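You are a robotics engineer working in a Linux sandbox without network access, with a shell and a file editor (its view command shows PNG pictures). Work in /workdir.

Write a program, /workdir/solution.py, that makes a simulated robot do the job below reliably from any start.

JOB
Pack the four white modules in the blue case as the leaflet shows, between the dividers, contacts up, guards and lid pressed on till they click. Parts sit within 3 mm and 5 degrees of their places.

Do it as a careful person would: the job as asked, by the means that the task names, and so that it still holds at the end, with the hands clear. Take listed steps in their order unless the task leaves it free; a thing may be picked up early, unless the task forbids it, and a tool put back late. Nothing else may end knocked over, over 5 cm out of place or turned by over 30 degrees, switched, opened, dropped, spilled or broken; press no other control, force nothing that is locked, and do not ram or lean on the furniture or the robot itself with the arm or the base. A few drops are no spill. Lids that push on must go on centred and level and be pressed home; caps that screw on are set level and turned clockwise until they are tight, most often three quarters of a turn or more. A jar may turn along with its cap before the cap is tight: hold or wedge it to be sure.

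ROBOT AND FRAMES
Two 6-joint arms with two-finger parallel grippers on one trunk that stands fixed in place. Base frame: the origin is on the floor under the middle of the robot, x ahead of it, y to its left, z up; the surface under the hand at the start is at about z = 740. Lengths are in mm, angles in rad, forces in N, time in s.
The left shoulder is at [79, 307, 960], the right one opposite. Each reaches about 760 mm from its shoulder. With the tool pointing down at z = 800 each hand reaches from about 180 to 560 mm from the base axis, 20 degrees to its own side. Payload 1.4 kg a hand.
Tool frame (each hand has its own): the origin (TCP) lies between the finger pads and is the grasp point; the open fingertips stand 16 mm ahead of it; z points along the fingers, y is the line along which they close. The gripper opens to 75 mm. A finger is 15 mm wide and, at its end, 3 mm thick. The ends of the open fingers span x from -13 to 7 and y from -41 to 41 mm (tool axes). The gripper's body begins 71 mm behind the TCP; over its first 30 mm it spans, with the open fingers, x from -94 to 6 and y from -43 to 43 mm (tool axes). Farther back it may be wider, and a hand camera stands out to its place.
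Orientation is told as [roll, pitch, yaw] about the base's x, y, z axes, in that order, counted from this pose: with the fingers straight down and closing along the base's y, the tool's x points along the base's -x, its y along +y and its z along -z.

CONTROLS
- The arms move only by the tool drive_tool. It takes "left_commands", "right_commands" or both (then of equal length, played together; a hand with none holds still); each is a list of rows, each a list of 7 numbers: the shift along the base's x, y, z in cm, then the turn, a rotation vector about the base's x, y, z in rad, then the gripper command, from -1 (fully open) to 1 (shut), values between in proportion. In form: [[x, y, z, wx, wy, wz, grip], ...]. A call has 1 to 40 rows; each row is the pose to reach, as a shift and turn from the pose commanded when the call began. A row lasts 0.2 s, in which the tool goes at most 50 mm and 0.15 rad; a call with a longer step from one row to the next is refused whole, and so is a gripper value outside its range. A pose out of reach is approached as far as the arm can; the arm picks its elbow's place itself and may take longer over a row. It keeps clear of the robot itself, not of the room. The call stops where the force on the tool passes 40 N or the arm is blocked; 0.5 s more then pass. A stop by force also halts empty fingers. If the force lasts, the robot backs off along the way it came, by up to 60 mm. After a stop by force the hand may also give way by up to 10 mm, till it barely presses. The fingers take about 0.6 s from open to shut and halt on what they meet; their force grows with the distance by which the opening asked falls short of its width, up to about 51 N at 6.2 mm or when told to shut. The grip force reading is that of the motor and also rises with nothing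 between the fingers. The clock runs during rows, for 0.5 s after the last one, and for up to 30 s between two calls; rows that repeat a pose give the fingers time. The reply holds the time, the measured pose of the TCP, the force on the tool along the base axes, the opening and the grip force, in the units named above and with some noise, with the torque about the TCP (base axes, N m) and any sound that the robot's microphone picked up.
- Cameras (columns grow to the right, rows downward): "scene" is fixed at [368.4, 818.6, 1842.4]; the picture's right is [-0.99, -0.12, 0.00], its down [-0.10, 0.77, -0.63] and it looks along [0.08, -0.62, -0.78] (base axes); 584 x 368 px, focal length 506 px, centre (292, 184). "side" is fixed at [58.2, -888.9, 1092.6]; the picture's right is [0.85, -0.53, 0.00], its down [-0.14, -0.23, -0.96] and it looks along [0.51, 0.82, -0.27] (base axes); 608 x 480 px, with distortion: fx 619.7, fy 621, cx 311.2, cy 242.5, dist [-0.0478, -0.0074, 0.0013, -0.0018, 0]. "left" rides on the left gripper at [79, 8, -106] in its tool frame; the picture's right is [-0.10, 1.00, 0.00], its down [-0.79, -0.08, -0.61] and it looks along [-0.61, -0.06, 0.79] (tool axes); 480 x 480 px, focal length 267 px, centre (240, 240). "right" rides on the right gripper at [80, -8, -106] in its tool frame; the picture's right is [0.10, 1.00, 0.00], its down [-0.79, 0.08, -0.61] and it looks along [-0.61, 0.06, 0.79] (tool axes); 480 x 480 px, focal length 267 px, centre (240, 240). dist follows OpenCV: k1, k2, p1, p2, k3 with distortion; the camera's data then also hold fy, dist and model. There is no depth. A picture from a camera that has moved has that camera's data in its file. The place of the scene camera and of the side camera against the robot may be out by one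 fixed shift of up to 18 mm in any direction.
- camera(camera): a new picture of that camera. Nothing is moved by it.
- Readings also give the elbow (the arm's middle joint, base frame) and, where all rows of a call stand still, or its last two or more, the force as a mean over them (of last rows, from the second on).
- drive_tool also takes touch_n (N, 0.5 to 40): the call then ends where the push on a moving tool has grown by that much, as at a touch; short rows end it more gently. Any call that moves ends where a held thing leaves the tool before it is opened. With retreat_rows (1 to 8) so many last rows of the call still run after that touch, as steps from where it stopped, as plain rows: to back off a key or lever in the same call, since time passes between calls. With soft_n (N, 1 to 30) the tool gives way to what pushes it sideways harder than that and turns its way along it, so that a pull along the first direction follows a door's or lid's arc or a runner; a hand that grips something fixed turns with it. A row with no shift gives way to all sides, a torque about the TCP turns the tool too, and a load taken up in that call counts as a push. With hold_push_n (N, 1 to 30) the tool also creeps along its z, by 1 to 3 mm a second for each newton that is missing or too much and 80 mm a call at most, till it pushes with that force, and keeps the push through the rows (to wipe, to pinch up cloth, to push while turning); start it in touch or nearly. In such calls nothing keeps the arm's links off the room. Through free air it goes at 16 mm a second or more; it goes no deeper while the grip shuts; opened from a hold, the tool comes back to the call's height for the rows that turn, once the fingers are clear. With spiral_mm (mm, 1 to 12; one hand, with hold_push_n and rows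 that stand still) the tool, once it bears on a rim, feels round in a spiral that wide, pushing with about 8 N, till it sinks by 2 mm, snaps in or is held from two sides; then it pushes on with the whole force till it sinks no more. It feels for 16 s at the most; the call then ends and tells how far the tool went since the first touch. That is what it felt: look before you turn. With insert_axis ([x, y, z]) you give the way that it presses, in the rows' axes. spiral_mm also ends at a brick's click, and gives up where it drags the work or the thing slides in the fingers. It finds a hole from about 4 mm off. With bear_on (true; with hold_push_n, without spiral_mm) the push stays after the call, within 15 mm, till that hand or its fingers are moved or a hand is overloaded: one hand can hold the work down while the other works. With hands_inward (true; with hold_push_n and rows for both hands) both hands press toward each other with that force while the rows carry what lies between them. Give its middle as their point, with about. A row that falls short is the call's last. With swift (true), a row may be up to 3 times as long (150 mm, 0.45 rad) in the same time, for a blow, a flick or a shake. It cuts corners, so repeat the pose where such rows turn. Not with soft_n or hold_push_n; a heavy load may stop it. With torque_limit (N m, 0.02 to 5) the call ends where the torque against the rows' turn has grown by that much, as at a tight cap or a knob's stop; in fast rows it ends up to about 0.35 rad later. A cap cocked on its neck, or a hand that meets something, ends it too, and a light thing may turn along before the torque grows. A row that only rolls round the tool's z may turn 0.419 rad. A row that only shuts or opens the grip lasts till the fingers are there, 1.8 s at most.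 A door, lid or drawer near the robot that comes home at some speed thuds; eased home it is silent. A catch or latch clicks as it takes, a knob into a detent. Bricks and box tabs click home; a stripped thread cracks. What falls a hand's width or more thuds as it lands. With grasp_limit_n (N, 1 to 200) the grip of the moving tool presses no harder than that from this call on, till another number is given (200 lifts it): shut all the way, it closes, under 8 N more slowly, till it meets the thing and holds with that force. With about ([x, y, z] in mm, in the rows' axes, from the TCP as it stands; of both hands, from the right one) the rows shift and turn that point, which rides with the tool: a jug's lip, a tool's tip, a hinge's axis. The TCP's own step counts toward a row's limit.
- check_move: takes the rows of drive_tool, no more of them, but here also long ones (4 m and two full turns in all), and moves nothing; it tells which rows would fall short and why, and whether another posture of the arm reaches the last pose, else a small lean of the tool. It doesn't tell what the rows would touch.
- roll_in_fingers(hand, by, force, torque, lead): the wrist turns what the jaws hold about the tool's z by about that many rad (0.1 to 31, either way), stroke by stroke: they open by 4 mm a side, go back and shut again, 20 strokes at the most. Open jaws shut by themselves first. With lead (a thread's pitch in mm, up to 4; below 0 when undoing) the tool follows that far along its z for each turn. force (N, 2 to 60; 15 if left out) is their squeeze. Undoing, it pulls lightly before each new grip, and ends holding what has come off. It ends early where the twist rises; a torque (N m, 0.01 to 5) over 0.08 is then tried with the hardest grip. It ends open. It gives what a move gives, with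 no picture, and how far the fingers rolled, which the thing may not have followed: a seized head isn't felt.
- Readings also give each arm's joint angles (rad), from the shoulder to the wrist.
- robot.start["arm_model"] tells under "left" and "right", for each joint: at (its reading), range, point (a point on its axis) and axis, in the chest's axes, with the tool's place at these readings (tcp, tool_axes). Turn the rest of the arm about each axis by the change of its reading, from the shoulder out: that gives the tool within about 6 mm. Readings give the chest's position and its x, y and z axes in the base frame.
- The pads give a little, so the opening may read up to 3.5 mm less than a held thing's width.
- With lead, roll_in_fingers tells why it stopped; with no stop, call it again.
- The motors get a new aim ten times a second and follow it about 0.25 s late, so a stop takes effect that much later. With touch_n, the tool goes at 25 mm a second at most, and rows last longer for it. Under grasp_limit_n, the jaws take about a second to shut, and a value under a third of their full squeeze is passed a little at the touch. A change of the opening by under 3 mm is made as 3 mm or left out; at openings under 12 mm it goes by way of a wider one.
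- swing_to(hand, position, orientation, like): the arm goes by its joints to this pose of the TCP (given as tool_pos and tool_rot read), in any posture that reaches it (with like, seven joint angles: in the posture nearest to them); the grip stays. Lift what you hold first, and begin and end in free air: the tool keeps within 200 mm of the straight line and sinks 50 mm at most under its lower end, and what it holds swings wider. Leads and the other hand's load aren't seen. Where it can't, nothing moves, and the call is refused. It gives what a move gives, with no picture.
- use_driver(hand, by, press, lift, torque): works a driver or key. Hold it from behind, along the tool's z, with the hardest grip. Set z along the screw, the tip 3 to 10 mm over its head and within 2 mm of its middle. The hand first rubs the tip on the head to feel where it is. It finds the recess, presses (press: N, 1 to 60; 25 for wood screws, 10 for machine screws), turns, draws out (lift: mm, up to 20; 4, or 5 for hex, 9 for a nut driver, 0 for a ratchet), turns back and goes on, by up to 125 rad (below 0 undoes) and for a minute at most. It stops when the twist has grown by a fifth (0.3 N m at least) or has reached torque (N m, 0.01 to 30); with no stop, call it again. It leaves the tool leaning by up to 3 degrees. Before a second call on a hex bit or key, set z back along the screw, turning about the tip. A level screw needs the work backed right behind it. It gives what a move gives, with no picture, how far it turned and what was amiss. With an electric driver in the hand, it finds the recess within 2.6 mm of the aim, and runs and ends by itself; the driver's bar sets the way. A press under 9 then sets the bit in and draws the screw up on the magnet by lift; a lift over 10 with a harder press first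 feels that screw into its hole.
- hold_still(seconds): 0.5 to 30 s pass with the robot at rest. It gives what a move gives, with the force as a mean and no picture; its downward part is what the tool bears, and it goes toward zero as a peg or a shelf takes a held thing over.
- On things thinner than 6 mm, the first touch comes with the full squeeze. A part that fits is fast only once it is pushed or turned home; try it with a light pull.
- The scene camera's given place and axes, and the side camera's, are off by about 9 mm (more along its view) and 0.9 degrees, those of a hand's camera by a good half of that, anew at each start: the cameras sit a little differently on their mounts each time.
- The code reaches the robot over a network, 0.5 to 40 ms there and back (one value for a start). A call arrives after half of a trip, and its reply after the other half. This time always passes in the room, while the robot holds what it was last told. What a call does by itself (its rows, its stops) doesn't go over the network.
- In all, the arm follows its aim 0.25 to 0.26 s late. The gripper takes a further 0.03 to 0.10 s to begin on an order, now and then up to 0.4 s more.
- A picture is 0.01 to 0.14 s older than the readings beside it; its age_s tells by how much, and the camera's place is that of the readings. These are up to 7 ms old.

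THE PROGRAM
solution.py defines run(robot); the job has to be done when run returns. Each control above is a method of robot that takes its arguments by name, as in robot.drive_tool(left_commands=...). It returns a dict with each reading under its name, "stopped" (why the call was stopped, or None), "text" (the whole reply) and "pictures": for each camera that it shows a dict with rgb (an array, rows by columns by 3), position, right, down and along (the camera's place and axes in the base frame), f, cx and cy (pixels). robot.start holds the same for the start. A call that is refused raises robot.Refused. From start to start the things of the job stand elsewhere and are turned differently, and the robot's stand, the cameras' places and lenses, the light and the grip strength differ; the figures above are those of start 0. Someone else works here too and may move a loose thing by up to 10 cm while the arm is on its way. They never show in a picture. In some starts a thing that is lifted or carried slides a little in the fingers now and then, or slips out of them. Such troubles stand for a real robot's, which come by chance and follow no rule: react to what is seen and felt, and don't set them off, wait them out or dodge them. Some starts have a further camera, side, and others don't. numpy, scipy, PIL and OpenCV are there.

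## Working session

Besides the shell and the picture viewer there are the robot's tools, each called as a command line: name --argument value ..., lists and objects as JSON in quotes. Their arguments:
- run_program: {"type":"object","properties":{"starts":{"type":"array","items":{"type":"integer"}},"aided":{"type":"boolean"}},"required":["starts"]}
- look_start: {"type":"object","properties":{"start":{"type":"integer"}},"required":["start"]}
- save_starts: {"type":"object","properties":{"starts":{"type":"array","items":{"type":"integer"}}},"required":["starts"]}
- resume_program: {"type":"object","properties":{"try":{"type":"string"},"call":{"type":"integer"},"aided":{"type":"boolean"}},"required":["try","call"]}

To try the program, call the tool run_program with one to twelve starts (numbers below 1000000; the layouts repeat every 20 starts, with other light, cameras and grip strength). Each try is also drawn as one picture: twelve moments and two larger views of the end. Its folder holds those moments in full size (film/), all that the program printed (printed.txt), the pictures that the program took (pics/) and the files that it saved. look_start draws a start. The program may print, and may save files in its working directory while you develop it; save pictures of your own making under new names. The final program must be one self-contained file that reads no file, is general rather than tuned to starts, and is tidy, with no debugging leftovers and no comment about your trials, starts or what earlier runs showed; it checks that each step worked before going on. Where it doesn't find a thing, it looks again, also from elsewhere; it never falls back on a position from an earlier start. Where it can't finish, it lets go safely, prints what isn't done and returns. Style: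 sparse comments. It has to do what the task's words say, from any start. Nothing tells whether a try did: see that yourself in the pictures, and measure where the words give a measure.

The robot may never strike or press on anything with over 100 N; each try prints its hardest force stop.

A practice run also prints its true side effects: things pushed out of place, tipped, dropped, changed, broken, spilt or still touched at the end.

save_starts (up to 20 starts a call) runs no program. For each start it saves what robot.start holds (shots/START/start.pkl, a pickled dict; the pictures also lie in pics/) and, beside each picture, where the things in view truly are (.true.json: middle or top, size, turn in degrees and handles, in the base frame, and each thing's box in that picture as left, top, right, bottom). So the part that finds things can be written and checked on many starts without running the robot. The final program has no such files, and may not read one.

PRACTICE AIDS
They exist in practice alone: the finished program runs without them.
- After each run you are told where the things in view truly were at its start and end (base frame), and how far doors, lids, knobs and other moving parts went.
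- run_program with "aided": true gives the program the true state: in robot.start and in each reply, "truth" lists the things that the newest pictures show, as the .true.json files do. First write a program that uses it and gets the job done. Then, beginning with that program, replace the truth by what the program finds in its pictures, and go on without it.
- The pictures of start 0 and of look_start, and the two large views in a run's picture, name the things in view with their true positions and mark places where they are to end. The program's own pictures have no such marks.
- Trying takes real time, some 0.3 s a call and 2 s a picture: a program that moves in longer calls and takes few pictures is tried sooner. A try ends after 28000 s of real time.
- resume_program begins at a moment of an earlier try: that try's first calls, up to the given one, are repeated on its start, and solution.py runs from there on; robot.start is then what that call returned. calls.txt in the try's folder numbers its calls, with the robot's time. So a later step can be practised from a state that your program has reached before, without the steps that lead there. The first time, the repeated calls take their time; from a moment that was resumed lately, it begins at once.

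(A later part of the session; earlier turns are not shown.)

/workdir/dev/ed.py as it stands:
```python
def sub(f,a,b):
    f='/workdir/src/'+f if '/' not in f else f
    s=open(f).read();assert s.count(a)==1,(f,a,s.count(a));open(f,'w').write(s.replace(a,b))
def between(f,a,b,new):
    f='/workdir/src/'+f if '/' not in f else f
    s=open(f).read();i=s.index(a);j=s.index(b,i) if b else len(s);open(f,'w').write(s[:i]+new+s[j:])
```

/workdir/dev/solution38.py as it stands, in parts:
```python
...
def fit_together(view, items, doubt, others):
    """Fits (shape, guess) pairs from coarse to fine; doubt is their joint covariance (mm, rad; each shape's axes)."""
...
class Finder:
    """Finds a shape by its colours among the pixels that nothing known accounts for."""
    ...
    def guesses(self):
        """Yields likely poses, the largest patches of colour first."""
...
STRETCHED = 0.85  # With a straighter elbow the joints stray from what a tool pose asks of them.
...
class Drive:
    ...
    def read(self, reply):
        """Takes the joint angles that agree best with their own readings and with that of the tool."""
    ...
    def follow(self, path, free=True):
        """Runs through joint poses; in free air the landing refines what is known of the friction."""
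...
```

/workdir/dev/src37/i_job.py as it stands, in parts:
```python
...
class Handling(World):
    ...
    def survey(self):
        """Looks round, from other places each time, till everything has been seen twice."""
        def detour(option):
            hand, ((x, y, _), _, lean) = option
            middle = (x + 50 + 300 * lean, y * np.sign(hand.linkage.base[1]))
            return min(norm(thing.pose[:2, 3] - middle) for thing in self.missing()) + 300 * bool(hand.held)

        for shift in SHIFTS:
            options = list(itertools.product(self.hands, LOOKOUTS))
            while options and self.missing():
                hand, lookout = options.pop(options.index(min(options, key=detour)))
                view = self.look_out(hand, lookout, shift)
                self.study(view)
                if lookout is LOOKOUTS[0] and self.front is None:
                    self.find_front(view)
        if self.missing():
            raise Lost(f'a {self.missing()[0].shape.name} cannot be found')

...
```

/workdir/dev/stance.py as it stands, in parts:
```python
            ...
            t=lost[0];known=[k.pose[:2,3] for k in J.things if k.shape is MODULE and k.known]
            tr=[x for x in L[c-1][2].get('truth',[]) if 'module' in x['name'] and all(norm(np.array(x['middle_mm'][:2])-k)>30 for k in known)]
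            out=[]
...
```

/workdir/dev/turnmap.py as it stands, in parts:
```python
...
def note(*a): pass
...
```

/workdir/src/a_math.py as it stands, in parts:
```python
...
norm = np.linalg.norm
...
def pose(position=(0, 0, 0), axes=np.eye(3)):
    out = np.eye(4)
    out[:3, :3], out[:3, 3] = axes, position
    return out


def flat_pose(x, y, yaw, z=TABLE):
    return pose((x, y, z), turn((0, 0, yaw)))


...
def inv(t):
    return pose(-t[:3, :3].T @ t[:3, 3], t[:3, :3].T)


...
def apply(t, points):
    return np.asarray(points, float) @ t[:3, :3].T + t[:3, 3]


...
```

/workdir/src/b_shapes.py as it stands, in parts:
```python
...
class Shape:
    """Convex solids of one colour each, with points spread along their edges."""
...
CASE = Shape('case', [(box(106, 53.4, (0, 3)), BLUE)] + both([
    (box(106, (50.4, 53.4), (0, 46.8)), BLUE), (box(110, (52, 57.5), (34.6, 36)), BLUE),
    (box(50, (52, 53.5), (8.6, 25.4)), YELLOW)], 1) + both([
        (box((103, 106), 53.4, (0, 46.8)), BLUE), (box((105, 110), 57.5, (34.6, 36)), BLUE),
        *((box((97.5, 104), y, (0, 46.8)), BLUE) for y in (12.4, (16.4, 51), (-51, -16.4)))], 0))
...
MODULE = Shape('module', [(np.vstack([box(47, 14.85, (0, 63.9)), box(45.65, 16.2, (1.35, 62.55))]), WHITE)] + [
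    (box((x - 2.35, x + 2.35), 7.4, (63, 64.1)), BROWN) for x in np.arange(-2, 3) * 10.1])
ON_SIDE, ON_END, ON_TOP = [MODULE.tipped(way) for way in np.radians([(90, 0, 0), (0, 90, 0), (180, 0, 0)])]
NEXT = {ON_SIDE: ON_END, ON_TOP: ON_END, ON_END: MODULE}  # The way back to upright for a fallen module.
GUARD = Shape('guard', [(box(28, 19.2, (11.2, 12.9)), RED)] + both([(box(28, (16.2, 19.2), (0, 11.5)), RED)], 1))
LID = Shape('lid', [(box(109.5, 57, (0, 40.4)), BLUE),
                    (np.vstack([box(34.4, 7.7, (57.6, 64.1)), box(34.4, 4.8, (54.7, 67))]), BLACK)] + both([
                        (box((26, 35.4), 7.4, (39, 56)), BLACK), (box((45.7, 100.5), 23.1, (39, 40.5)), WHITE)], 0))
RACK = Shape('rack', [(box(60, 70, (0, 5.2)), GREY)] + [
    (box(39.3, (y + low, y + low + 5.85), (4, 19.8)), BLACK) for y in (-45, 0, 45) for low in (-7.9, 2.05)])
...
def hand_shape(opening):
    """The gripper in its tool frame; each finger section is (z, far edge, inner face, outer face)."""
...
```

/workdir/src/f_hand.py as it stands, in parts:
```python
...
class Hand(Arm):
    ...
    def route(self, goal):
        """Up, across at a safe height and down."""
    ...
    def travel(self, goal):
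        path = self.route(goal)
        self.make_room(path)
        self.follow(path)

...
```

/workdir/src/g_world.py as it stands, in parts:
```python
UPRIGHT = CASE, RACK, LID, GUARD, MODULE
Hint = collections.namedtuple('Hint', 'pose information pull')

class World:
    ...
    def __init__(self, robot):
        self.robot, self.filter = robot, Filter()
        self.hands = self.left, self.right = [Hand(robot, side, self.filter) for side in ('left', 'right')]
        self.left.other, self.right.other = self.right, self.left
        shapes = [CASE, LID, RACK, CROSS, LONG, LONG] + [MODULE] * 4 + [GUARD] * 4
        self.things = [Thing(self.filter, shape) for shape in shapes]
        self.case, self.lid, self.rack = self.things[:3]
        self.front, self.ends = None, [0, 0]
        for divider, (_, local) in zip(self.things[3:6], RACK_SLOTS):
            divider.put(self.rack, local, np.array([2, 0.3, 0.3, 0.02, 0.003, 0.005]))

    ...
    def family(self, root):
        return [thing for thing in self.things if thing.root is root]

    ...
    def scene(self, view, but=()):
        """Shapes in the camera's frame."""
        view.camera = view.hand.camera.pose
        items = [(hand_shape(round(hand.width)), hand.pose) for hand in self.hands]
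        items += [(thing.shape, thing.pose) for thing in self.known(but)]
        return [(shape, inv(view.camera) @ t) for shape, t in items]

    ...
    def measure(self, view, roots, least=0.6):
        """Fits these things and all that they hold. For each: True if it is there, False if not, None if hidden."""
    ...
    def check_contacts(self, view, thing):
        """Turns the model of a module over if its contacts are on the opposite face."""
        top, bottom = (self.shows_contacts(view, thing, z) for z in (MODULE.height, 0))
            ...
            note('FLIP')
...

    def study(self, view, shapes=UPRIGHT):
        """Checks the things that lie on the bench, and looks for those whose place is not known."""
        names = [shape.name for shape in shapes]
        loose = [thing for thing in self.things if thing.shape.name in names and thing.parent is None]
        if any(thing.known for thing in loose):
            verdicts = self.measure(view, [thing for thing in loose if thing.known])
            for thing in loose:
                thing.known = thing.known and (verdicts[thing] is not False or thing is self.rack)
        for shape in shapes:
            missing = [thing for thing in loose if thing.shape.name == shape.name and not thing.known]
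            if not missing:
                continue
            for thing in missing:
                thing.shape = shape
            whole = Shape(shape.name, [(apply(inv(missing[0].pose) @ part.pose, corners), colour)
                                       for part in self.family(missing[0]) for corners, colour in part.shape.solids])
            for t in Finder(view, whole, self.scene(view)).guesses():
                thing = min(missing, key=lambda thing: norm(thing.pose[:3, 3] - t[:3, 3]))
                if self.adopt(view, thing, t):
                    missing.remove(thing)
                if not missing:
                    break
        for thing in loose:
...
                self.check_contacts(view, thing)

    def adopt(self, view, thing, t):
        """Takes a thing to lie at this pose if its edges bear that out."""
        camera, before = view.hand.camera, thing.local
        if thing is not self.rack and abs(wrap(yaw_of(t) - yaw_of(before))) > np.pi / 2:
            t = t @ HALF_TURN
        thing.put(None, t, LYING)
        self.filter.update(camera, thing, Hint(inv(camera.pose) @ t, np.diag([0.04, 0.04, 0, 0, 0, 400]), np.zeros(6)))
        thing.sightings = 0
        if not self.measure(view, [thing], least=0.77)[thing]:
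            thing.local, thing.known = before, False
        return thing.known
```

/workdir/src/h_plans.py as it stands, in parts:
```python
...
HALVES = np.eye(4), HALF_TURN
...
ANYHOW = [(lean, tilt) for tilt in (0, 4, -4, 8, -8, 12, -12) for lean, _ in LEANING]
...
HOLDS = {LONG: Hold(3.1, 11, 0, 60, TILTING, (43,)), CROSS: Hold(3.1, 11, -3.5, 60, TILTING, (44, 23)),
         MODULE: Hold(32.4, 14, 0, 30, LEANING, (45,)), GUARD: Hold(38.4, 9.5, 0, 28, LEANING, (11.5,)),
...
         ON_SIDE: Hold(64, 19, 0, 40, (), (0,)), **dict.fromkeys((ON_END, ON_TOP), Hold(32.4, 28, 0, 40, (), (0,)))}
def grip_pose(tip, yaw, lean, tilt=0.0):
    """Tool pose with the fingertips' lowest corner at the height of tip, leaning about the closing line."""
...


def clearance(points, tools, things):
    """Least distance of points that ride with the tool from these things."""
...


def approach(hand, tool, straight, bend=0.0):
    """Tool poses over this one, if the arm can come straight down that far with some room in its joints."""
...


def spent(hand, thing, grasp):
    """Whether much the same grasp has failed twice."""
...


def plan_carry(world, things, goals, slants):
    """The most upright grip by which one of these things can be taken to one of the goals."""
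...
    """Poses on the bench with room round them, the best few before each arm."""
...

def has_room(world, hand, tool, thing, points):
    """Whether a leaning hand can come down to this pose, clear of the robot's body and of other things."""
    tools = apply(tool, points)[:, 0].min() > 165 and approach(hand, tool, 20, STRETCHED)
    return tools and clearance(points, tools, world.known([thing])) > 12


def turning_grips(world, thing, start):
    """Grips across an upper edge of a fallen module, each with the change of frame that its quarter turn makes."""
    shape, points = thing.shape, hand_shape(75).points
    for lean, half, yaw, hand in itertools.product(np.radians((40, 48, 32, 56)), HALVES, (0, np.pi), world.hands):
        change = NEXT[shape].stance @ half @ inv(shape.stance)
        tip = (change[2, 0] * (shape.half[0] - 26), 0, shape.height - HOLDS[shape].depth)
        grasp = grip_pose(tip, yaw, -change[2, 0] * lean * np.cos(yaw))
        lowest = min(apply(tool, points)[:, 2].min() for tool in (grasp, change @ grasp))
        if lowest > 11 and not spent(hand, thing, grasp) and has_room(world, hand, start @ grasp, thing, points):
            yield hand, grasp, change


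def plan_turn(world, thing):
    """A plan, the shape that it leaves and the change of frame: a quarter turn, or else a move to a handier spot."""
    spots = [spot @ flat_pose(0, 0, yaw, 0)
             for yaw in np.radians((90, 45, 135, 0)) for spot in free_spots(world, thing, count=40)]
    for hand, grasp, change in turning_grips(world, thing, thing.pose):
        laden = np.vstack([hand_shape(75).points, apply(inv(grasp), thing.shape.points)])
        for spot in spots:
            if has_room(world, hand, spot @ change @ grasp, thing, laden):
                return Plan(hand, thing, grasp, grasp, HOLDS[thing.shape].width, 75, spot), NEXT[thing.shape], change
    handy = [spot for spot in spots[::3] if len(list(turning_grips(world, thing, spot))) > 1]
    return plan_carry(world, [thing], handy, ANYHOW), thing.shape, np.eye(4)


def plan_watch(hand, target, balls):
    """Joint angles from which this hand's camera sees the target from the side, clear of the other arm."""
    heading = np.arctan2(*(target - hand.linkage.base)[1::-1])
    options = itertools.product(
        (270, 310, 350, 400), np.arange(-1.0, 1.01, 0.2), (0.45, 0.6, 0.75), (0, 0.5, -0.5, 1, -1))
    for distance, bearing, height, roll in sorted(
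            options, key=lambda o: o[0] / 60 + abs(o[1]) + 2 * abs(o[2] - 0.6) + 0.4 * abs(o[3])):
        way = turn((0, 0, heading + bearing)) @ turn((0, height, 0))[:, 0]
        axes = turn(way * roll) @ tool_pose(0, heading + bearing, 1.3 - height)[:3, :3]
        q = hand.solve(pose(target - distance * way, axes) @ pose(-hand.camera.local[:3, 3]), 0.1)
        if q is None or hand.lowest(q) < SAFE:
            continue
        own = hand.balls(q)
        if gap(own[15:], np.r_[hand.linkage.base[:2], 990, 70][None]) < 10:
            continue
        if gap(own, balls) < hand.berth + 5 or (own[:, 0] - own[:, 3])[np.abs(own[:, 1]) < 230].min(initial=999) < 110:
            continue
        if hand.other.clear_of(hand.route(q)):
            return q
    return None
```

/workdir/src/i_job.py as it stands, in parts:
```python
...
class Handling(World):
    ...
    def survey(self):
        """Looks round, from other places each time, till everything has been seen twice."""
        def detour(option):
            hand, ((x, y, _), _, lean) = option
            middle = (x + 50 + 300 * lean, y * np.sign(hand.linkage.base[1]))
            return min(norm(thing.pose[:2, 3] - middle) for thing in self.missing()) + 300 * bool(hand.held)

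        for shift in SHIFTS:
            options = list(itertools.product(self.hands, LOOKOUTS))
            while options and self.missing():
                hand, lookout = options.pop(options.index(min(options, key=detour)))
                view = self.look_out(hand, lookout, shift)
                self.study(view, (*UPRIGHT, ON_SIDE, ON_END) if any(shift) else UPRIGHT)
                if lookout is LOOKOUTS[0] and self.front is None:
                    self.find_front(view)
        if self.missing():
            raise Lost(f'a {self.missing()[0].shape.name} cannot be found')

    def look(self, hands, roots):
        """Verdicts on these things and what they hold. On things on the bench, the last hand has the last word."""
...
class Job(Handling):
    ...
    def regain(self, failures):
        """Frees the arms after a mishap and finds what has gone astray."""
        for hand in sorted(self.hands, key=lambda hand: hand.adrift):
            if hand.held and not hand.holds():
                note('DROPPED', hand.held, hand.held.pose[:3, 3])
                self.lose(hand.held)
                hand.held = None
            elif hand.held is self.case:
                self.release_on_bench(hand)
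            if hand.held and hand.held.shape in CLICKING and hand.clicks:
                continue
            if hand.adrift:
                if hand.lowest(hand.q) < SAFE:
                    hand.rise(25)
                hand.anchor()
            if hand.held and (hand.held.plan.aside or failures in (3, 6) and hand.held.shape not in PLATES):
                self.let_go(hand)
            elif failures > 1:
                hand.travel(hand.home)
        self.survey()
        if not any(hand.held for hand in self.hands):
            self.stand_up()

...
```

```bash
cd /workdir && sed -i "s/middle_mm/centre/g" dev/stance.py; python3 dev/stance.py 040_start233 040_start235 040_start237 039_start240 > /tmp/a.txt & cd /workdir; python3 dev/stance.py 040_start238 040_start240 040_start243 039_start237 > /tmp/b.txt; wait; cat /tmp/a.txt /tmp/b.txt
```

```text
233 53 [756] up - | side 0.99/135 | end 0.49/112
233 55 [756] up - | side 0.50/88 | end -
233 57 [756] up - | side 0.50/80 | end -
233 61 [756] up - | side 0.56/99 | end 0.58/59
233 63 [756] up - | side 0.33/97 | end -
233 65 [756] up - | side 0.66/77 | end -
233 67 [756] up - | side 0.78/54 | end -
233 69 [756] up - | side 0.93/126 | end 0.38/118
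233 208 [756] up - | side 0.99/134 | end 0.51/112
233 216 [756] up - | side 1.00/30 | end -
233 218 [756] up - | side - | end 0.57/53
233 220 [756] up - | side 0.50/86 | end -
233 222 [756] up - | side 0.81/52 | end -
233 224 [756] up - | side 0.99/128 | end 0.39/87
233 394 [756] up 0.50/153 | side 0.99/151 | end 0.26/145
233 396 [756] up 0.28/156 | side 1.00/144 | end 0.37/115
233 400 [756] up - | side 0.34/103 | end -
233 404 [756] up - | side - | end 0.52/58
233 406 [756] up - | side 0.53/74 | end -
233 410 [756] up 0.64/117 | side 0.95/140 | end 0.64/116
235 56 [756] up 0.72/117 | side 0.98/140 | end 0.46/101
235 58 [756] up 0.59/76 | side 0.92/119 | end 0.26/108
235 62 [756] up - | side 0.46/85 | end -
235 66 [756] up - | side 0.51/74 | end 0.16/86
235 72 [756] up 0.46/119 | side 0.96/117 | end 0.29/128
235 195 [756] up 0.45/119 | side 0.99/136 | end 0.51/107
235 199 [756] up 0.70/71 | side 0.60/99 | end -
235 201 [756] up - | side 0.46/91 | end -
235 211 [756] up 0.35/108 | side 0.98/128 | end 0.39/109
237 49 [756] up 0.46/150 | side 1.00/154 | end 0.44/141
237 51 [756] up 0.51/75 | side 1.00/80 | end -
237 61 [756] up - | side - | end 0.47/79
237 63 [756] up - | side 0.41/112 | end -
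237 65 [756] up 0.30/159 | side 0.99/140 | end 0.34/120
240 49 [756] up - | side 0.99/146 | end 0.21/124
240 51 [756] up - | side 1.00/159 | end 0.16/154
240 55 [756] up - | side 0.48/88 | end -
240 59 [756] up - | side 0.62/69 | end 0.63/78
240 63 [756] up 0.41/73 | side 0.56/62 | end -
240 65 [756] up - | side 0.98/135 | end 0.43/97
240 162 [756] up 0.68/137 | side 0.94/151 | end 0.41/133
240 164 [756] up - | side 0.93/82 | end -
240 168 [756] up - | side 0.47/81 | end -
240 172 [756] up - | side 0.69/55 | end 0.74/62
240 174 [756] up - | side 0.60/60 | end -
240 178 [756] up 0.65/146 | side 0.90/155 | end 0.48/153
238 52 [756] up - | side 1.00/140 | end 0.23/115
238 54 [756] up - | side 1.00/89 | end 0.20/105
238 56 [756] up - | side 1.00/76 | end -
238 58 [756] up - | side 0.48/102 | end -
238 60 [756] up - | side 0.40/89 | end -
238 62 [756] up - | side 0.45/84 | end -
238 66 [756] up - | side 0.48/88 | end -
238 68 [756] up - | side 1.00/143 | end 0.62/123
238 172 [756] up - | side 0.99/128 | end 0.26/133
238 174 [756] up - | side 0.37/84 | end 0.49/71
238 176 [756] up 0.25/158 | side 1.00/123 | end 0.46/107
238 178 [756] up - | side 0.45/101 | end -
238 180 [756] up - | side 0.40/85 | end -
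238 182 [756] up - | side 0.44/75 | end -
238 186 [756] up - | side 0.52/86 | end -
238 188 [756] up - | side 0.99/140 | end 0.52/122
238 332 [756] up 0.53/106 | side 0.98/128 | end 0.43/106
238 334 [756] up - | side 0.97/91 | end 0.43/83
238 336 [756] up 0.87/123 | side 0.99/133 | end -Traceback (most recent call last):
  File "/workdir/dev/stance.py", line 5, in <module>
    tips=[int(l[0]) for l in N if l[1]=='TIPPED']
                                  ~^^^
IndexError: list index out of range
```

```bash
cd /workdir && cat > /tmp/e9.py <<'E'
exec(open('/workdir/dev/ed.py').read())
between('h_plans.py',"def has_room(","def plan_watch(",'''def has_room(world, hand, tool, thing, points):
    """Whether a leaning hand can come down to this pose, clear of the robot's body and of other things."""
    tools = apply(tool, points)[:, 0].min() > 165 and approach(hand, tool, 20, STRETCHED)
    return tools and clearance(points, tools, world.known([thing])) > 12


def plan_turn(world, thing):
    """A quarter turn of a fallen module, or else a move to a handier spot: plan, new shape and change of frame."""
    shape, hold, fingers = thing.shape, HOLDS[thing.shape], hand_shape(75).points
    hand, turns = world.left if thing.pose[1, 3] > 0 else world.right, []
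    spots = [spot for spot in free_spots(world, thing, count=50) if spot[1, 3] * thing.pose[1, 3] > 0]
    spots = [spot @ flat_pose(0, 0, yaw, 0) for yaw in np.radians((90, 45, 135, 0)) for spot in spots]
    for lean, half, yaw in itertools.product(np.radians((40, 48, 32, 56)), HALVES, (0, np.pi)):
        change = NEXT[shape].stance @ half @ inv(shape.stance)
        way = change[2, 0]
        grasp = grip_pose((way * (shape.half[0] - 26), 0, shape.height - hold.depth), yaw, -way * lean * np.cos(yaw))
        if spent(hand, thing, grasp) or min(apply(t, fingers)[:, 2].min() for t in (grasp, change @ grasp)) < 11:
            continue
        laden = np.vstack([fingers, apply(inv(grasp), shape.points)])
        goal = next((spot for spot in spots if has_room(world, hand, spot @ change @ grasp, thing, laden)), None)
        if goal is not None:
            if has_room(world, hand, thing.pose @ grasp, thing, fingers):
                return Plan(hand, thing, grasp, grasp, hold.width, 75, goal), NEXT[shape], change
            turns.append(grasp)
    counts = [sum(bool(has_room(world, hand, spot @ grasp, thing, fingers)) for grasp in turns) for spot in spots[::3]]
    handy = [spot for spot, count in zip(spots[::3], counts) if count > max(counts) / 2]
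    return plan_carry(world, [thing], handy, ANYHOW), shape, np.eye(4)


''')
between('g_world.py',"    def study(","    def adopt(",'''    def guesses(self, view, thing):
        """Likely shapes and poses of a missing thing. A module that has gone astray may have fallen over."""
        known = self.scene(view)
        if thing.shape.name != MODULE.name or not self.surveyed:
            whole = Shape(thing.shape.name, [(apply(inv(thing.pose) @ part.pose, corners), colour)
                                             for part in self.family(thing) for corners, colour in part.shape.solids])
            return ((thing.shape, t) for t in Finder(view, whole, known).guesses())
        doubt, rated = np.diag([6, 6, 4, 0.015, 0.015, 0.06]) ** 2, []
        for shape in MODULE, ON_SIDE, ON_END:
            for t in Finder(view, shape, known).guesses():
                fit, = fit_together(view, [(shape, inv(view.camera) @ t)], doubt, known)
                note('stance', [MODULE, ON_SIDE, ON_END].index(shape), t[:2, 3], fit.hits, fit.expected)
                rated.append((fit.hits / (fit.expected + 10), shape, t))
        return [(shape, t) for rating, shape, t in sorted(rated, key=lambda item: -item[0]) if rating > 0.78]

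    def study(self, view, shapes=(CASE, RACK, LID, GUARD, MODULE)):
        """Checks the things that lie on the bench, and looks for those whose place is not known."""
        names = [shape.name for shape in shapes]
        loose = [thing for thing in self.things if thing.shape.name in names and thing.parent is None]
        if any(thing.known for thing in loose):
            verdicts = self.measure(view, [thing for thing in loose if thing.known])
            for thing in loose:
                thing.known = thing.known and (verdicts[thing] is not False or thing is self.rack)
        for name in names:
            missing = [thing for thing in loose if thing.shape.name == name and not thing.known]
            for shape, t in self.guesses(view, missing[0]) if missing else ():
                thing = min(missing, key=lambda thing: norm(thing.pose[:3, 3] - t[:3, 3]))
                thing.shape = shape
                if self.adopt(view, thing, t):
                    missing.remove(thing)
                if not missing:
                    break
        for thing in loose:
            if thing.known and thing.shape.name == MODULE.name and self.surveyed:
                self.check_contacts(view, thing)

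''')
sub('g_world.py',"UPRIGHT = CASE, RACK, LID, GUARD, MODULE\n","")
sub('g_world.py',"self.front, self.ends = None, [0, 0]","self.front, self.ends, self.surveyed = None, [0, 0], False")
sub('g_world.py',"if thing.known and thing.shape.name == MODULE.name and self.surveyed:","if thing.known and (thing.shape in NEXT or thing.shape is MODULE and thing.plan):")
sub('i_job.py',"self.study(view, (*UPRIGHT, ON_SIDE, ON_END) if any(shift) else UPRIGHT)","self.study(view)")
sub('i_job.py',"""cannot be found')
""","""cannot be found')
        self.surveyed = True
""")
sub('i_job.py',"for hand in sorted(self.hands, key=lambda hand: hand.adrift):","for hand in sorted(self.hands[::(-1) ** failures], key=lambda hand: hand.adrift):")
sub('i_job.py',"""            elif failures > 1:
                hand.travel(hand.home)""","""            elif failures > 1:
                hand.follow(hand.route(hand.home))""")
E
python3 /tmp/e9.py; sed -i '/environ.get/d' dev/turnmap.py; python3 dev/turnmap.py 036_start226 036_start227 036_start228 036_start229 036_start230 036_start231| cut -c1-150 & cd /workdir; sleep 1; python3 dev/turnmap.py 036_start221 036_start222 036_start223 036_start224 036_start225 | cut -c1-150; wait
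```

```text
036_start221 4:aTT . . 5:aTaT 2:! . . 32:TaT 17s
036_start222 . . . 11:TaT . . 10:TaT 53:TaT 12s
036_start223 37:aTaT 75:aTaT . 68:TT 62:aTaT 38:TT 45:aTaT . 42s
036_start224 27:TaT . . . 13:aTT 103:TaT . 19:TT 13s
036_start225 24:TaT . 5:TT 103:TaT . 16:aT! 4:aTT 50:aTT 31s
036_start226 15:aTaT 5:aTaT 21:TT 87:aTT 79:TT . . 14:aTaT 30s
036_start227 . 27:aTT 78:aTaT . 4:TT 100:aTT 27:TT . 31s
036_start228 . . . . 31:TaT . . 20:TaT 13s
036_start229 . 27:aTaT 54:TaT . . . 6:aTT 1:aTT 26s
036_start230 . 11:TaT . . 12:aTT 76:TT 3:TT . 10s
036_start231 68:aTT 22:aTT 5:aTT . . 46:aTT 56:aTT . 22s
```

```bash
cd /workdir && ls && ls dev src runs | head -120 && wc -l src/*.py
```

```text
dev
pics
runs
shots
solution.py
src
start0
view
dev:
an1.py
an2.py
an3.py
base0.py
base1.py
bl.py
build.py
cal_case.pkl
cal_guard.pkl
cal_lid.pkl
cal_module.pkl
cal_rack.pkl
calib.py
cmd.py
data.py
dbg.py
dr.sh
ed.py
fake.py
final_a.py
fr.py
geo.py
gf.py
jl.py
kd.pkl
kin.py
lay.py
layouts.py
lib.py
mont.py
n.sh
near.py
old.py
plot.py
pull.py
rec.py
replay.py
res.py
res.txt
res_do.py
s.sh
seated.py
sh.py
shapes0.py
shares.py
solution38.py
src17
src19
src31
src33
src36
src37
st.py
stance.py
t1.py
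t10.py
t11.py
t12.py
t13.py
t14.py
t15.py
t2.py
t3.py
t4.py
t5.py
t6.py
t7.py
t8.py
t9.py
tint.py
tint2.py
tip.py
tip2.py
tugs.py
turnmap.py
tx.py
vis0.py
x1.py
x2.py
x3.py
x4.py
zoom.py

runs:
002_start1
003_start0
004_start0
004_start1
005_start11
006_start11
007_start10
007_start11
008_start10
008_start11
009_start10
010_start2
011_start2
012_start9
013_start0
013_start11
013_start13
013_start15
013_start16
013_start4
013_start6
013_start9
014_start0
014_start10
015_start0
015_start10
016_start0
016_start10
017_start0
017_start10
018_start20
018_start25
018_start31
018_start34
019_start40
   75 src/a_math.py
  105 src/b_shapes.py
  259 src/c_vision.py
  178 src/d_arm.py
  148 src/e_filter.py
  243 src/f_hand.py
  176 src/g_world.py
  179 src/h_plans.py
  500 src/i_job.py
 1863 total
```

```bash
cd /workdir && cat dev/build.py && cat dev/tip.py && diff -r dev/src37 src
```

```text
import sys,glob
parts=[open(f).read().strip('\n') for f in sorted(glob.glob('/workdir/src/*.py'))]
if len(sys.argv)>1: parts+=[open(f'/workdir/dev/{n}').read() for n in sys.argv[1].split(',')]
else: parts=['\n'.join(l for l in p.split('\n') if not l.strip().startswith('note(')) for p in parts]
open('/workdir/solution.py','w').write('\n\n\n'.join(parts).rstrip('\n')+'\n')
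def _run(robot):
    J=Job(robot);J.calibrate();J.attempt(lambda:None)
    rng=np.random.default_rng(int(abs(robot.start['left_tool_pos'][0])*10))
    mods=sorted([t for t in J.things if t.shape is MODULE],key=lambda t:-t.pose[1,3])
    for k,thing in enumerate(mods[:3]):
        try:
            spots=[s for s in free_spots(J,thing) if k==2 and s[1,3]>0 or s[1,3]<0]
            plan=plan_carry(J,[thing],[thing.pose],ANYHOW)
            if plan is None: print('no plan');continue
            J.pick(plan);hand=plan.hand
            for _ in range(300):
                spot=spots[rng.integers(len(spots))]@flat_pose(0,0,rng.uniform(-3.2,3.2),0)
                tilt=rng.choice([-1,1])*0.7
                goal=spot@pose((0,32*np.sin(tilt),16),turn((tilt,0,0)))@inv(thing.local)
                if approach(hand,goal,20,.8) and clearance(hand_shape(75).points,[goal],J.known([thing]))>20: break
            hand.go(goal,20);hand.go(goal,0)
            hand.held=None;hand.open_to(75);hand.go(pose(-60*goal[:3,2])@goal,free=False)
            thing.put(None,spot,LYING);J.lose(thing);hand.travel(hand.home)
            note('TIPPED',spot[:2,3],yaw_of(spot))
            n=len(LOG);J.attempt(lambda:None);print(k,'calls',len(LOG)-n,thing.pose[:3,3].round())
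        except Mishap as m:
            print('FAILED',m);note('FAILED',m);break
    for h in J.hands: J.let_go(h)
diff -r dev/src37/a_math.py src/a_math.py
24c24
<     """A thing is nowhere to be seen."""
---
>     """A thing is nowhere to be seen, or past recovering."""
diff -r dev/src37/b_shapes.py src/b_shapes.py
18c18
<     def __init__(self, name, solids, spacing=2.5):
---
>     def __init__(self, name, solids, spacing=2.5, stance=np.eye(4)):
34c34
<         self.name, self.solids = name, solids
---
>         self.name, self.solids, self.stance = name, solids, stance
45a46,50
>     def tipped(self, vector):
>         """The shape turned onto another face; its stance is the pose that this one then has."""
>         stance = pose((0, 0, np.abs(turn(vector)[2]) @ self.half), turn(vector)) @ pose(-self.centre)
>         return Shape(self.name, [(apply(stance, corners), colour) for corners, colour in self.solids], stance=stance)
> 
78a84,85
> ON_SIDE, ON_END, ON_TOP = [MODULE.tipped(way) for way in np.radians([(90, 0, 0), (0, 90, 0), (180, 0, 0)])]
> NEXT = {ON_SIDE: ON_END, ON_TOP: ON_END, ON_END: MODULE}  # The way back to upright for a fallen module.
diff -r dev/src37/f_hand.py src/f_hand.py
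27c27
<         self.held = None
---
>         self.held, self.safe = None, SAFE
71c71
<             q = q - SHOULDER * max(0, SAFE - self.lowest(q)) / self.lever(q)
---
>             q = q - SHOULDER * max(0, self.safe - self.lowest(q)) / self.lever(q)
76c76,77
<         up, down = (self.upward(q, SAFE - self.lowest(q)) if self.lowest(q) < SAFE - 3 else [q] for q in (self.q, goal))
---
>         safe = self.safe
>         up, down = (self.upward(q, safe - self.lowest(q)) if self.lowest(q) < safe - 3 else [q] for q in (self.q, goal))
diff -r dev/src37/g_world.py src/g_world.py
14c14
<         self.front, self.ends = None, [0, 0]
---
>         self.front, self.ends, self.surveyed = None, [0, 0], False
108a109,144
>     def shows_contacts(self, view, thing, z):
>         """Whether a module's face at this height is darker in the middle than at its ends; None if in doubt."""
>         t = inv(view.camera) @ thing.pose @ thing.shape.stance
>         points = apply(t, [(x, y, z) for y in range(-9, 10, 3) for x in range(-38, 39)])
>         pixels = view.project(points)
>         if (abs(t[:3, 2] @ points[38]) < 0.25 * norm(points[38]) or not view.inside(pixels).all()
>                 or (trace(self.scene(view), view.rays(pixels))[0] < points[:, 2] - 2).any()):
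>             return None
>         blue = view.sample(pixels.reshape(7, -1, 2))[..., 2].mean(0)
>         middle, ends = blue[15:-15].mean(), (blue[:9].mean(), blue[-9:].mean())
>         note('contacts', z, middle / min(ends), middle / max(ends), abs(t[:3, 2] @ points[38]) / norm(points[38]))
>         return True if middle < 0.94 * min(ends) else False if middle > 0.975 * max(ends) else None
> 
>     def check_contacts(self, view, thing):
>         """Turns the model of a module over if its contacts are on the opposite face."""
>         top, bottom = (self.shows_contacts(view, thing, z) for z in (MODULE.height, 0))
>         if share([thing.fit]) > 0.75 and (top is False or bottom):
>             note('FLIP')
>             thing.shape = {MODULE: ON_TOP, ON_TOP: MODULE}.get(thing.shape, thing.shape)
>             thing.put(None, thing.pose @ HALF_TURN, SHIFTED)
> 
>     def guesses(self, view, thing):
>         """Likely shapes and poses of a missing thing. A module that has gone astray may have fallen over."""
>         known = self.scene(view)
>         if thing.shape.name != MODULE.name or not self.surveyed:
>             whole = Shape(thing.shape.name, [(apply(inv(thing.pose) @ part.pose, corners), colour)
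>                                              for part in self.family(thing) for corners, colour in part.shape.solids])
>             return ((thing.shape, t) for t in Finder(view, whole, known).guesses())
>         doubt, rated = np.diag([6, 6, 4, 0.015, 0.015, 0.06]) ** 2, []
>         for shape in MODULE, ON_SIDE, ON_END:
>             for t in Finder(view, shape, known).guesses():
>                 fit, = fit_together(view, [(shape, inv(view.camera) @ t)], doubt, known)
>                 note('stance', [MODULE, ON_SIDE, ON_END].index(shape), t[:2, 3], fit.hits, fit.expected)
>                 rated.append((fit.hits / (fit.expected + 10), shape, t))
>         return [(shape, t) for rating, shape, t in sorted(rated, key=lambda item: -item[0]) if rating > 0.78]
> 
111c147,148
<         loose = [thing for thing in self.things if thing.shape in shapes and thing.parent is None]
---
>         names = [shape.name for shape in shapes]
>         loose = [thing for thing in self.things if thing.shape.name in names and thing.parent is None]
116,122c153,155
<         for shape in shapes:
<             missing = [thing for thing in loose if thing.shape is shape and not thing.known]
<             if not missing:
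<                 continue
<             whole = Shape(shape.name, [(apply(inv(missing[0].pose) @ part.pose, corners), colour)
<                                        for part in self.family(missing[0]) for corners, colour in part.shape.solids])
<             for t in Finder(view, whole, self.scene(view)).guesses():
---
>         for name in names:
>             missing = [thing for thing in loose if thing.shape.name == name and not thing.known]
>             for shape, t in self.guesses(view, missing[0]) if missing else ():
123a157
>                 thing.shape = shape
127a162,164
>         for thing in loose:
>             if thing.known and (thing.shape in NEXT or thing.shape is MODULE and thing.plan):
>                 self.check_contacts(view, thing)
diff -r dev/src37/h_plans.py src/h_plans.py
4c4
< Plan = collections.namedtuple('Plan', 'hand thing grasp grip width opening goal')
---
> Plan = collections.namedtuple('Plan', 'hand thing grasp grip width opening goal aside', defaults=[True])
13c13,14
<          LID: Hold(15.4, 19, 0, 60, LEANING[:5], (34, 11)), CASE: Hold(3.0, 8, 0, 40, (), ())}
---
>          LID: Hold(15.4, 19, 0, 60, LEANING[:5], (34, 11)), CASE: Hold(3.0, 8, 0, 40, (), ()),
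>          ON_SIDE: Hold(64, 19, 0, 40, (), (0,)), **dict.fromkeys((ON_END, ON_TOP), Hold(32.4, 28, 0, 40, (), (0,)))}
60c61
<                     return Plan(hand, thing, grasp, grip, hold.width, hold.width + play, goal)
---
>                     return Plan(hand, thing, grasp, grip, hold.width, hold.width + play, goal, aside=not inside)
115c116
< def free_spots(world, thing, route=None):
---
> def free_spots(world, thing, route=None, count=8):
126c127
<         found += [(cost[k], flat_pose(*places[k])) for k in np.argsort(cost)[:8] if room[k] > 25]
---
>         found += [(cost[k], flat_pose(*places[k])) for k in np.argsort(cost)[:count] if room[k] > 25]
127a129,157
> 
> 
> def has_room(world, hand, tool, thing, points):
>     """Whether a leaning hand can come down to this pose, clear of the robot's body and of other things."""
>     tools = apply(tool, points)[:, 0].min() > 165 and approach(hand, tool, 20, STRETCHED)
>     return tools and clearance(points, tools, world.known([thing])) > 12
> 
> 
> def plan_turn(world, thing):
>     """A quarter turn of a fallen module, or else a move to a handier spot: plan, new shape and change of frame."""
>     shape, hold, fingers = thing.shape, HOLDS[thing.shape], hand_shape(75).points
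>     hand, turns = world.left if thing.pose[1, 3] > 0 else world.right, []
>     spots = [spot for spot in free_spots(world, thing, count=50) if spot[1, 3] * thing.pose[1, 3] > 0]
>     spots = [spot @ flat_pose(0, 0, yaw, 0) for yaw in np.radians((90, 45, 135, 0)) for spot in spots]
>     for lean, half, yaw in itertools.product(np.radians((40, 48, 32, 56)), HALVES, (0, np.pi)):
>         change = NEXT[shape].stance @ half @ inv(shape.stance)
>         way = change[2, 0]
>         grasp = grip_pose((way * (shape.half[0] - 26), 0, shape.height - hold.depth), yaw, -way * lean * np.cos(yaw))
>         if spent(hand, thing, grasp) or min(apply(t, fingers)[:, 2].min() for t in (grasp, change @ grasp)) < 11:
>             continue
>         laden = np.vstack([fingers, apply(inv(grasp), shape.points)])
>         goal = next((spot for spot in spots if has_room(world, hand, spot @ change @ grasp, thing, laden)), None)
>         if goal is not None:
>             if has_room(world, hand, thing.pose @ grasp, thing, fingers):
>                 return Plan(hand, thing, grasp, grasp, hold.width, 75, goal), NEXT[shape], change
>             turns.append(grasp)
>     counts = [sum(bool(has_room(world, hand, spot @ grasp, thing, fingers)) for grasp in turns) for spot in spots[::3]]
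>     handy = [spot for spot, count in zip(spots[::3], counts) if count > max(counts) / 2]
>     return plan_carry(world, [thing], handy, ANYHOW), shape, np.eye(4)
diff -r dev/src37/i_job.py src/i_job.py
52a53
>         self.surveyed = True
129a131,152
>     def stand_up(self):
>         """Gives fallen modules one quarter turn after another till their contacts are up."""
>         for _ in range(10):
>             fallen = [thing for thing in self.known() if thing.shape in NEXT]
>             for hand in self.hands:
>                 hand.safe = SAFE + 30 * bool(fallen)
>             if not fallen:
>                 return
>             thing = fallen[0]
>             plan, shape, change = plan_turn(self, thing)
>             if plan is None:
>                 break
>             note('TURN', [*NEXT, MODULE].index(thing.shape), [*NEXT, MODULE].index(shape), plan.hand.side, thing.pose[:2, 3], plan.goal[:2, 3], plan.grasp[:3, 2])
>             thing.failures.append((plan.hand, plan.grasp[:3, :3]))
>             self.pick(plan)
>             thing.shape = shape
>             thing.put(plan.hand, thing.local @ inv(change), SLID)
>             self.put_down(plan.hand, plan.goal)
>             thing.sightings, thing.failures = 0, []
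>             self.survey()
>         raise Lost('a fallen module cannot be stood up')
> 
410c433
<         for hand in sorted(self.hands, key=lambda hand: hand.adrift):
---
>         for hand in sorted(self.hands[::(-1) ** failures], key=lambda hand: hand.adrift):
423c446
<             if failures in (3, 6) and hand.held and hand.held.shape not in PLATES:
---
>             if hand.held and (hand.held.plan.aside or failures in (3, 6) and hand.held.shape not in PLATES):
426c449
<                 hand.travel(hand.home)
---
>                 hand.follow(hand.route(hand.home))
427a451,452
>         if not any(hand.held for hand in self.hands):
>             self.stand_up()
444c469,471
<             spots = [spot for spot in free_spots(self, hand.held) if approach(hand, spot @ inv(hand.held.local), 20)]
---
>             plan = hand.held.plan
>             spots = [plan.goal] * plan.aside + free_spots(self, hand.held)
>             spots = [spot for spot in spots if approach(hand, spot @ inv(hand.held.local), 20)]
```

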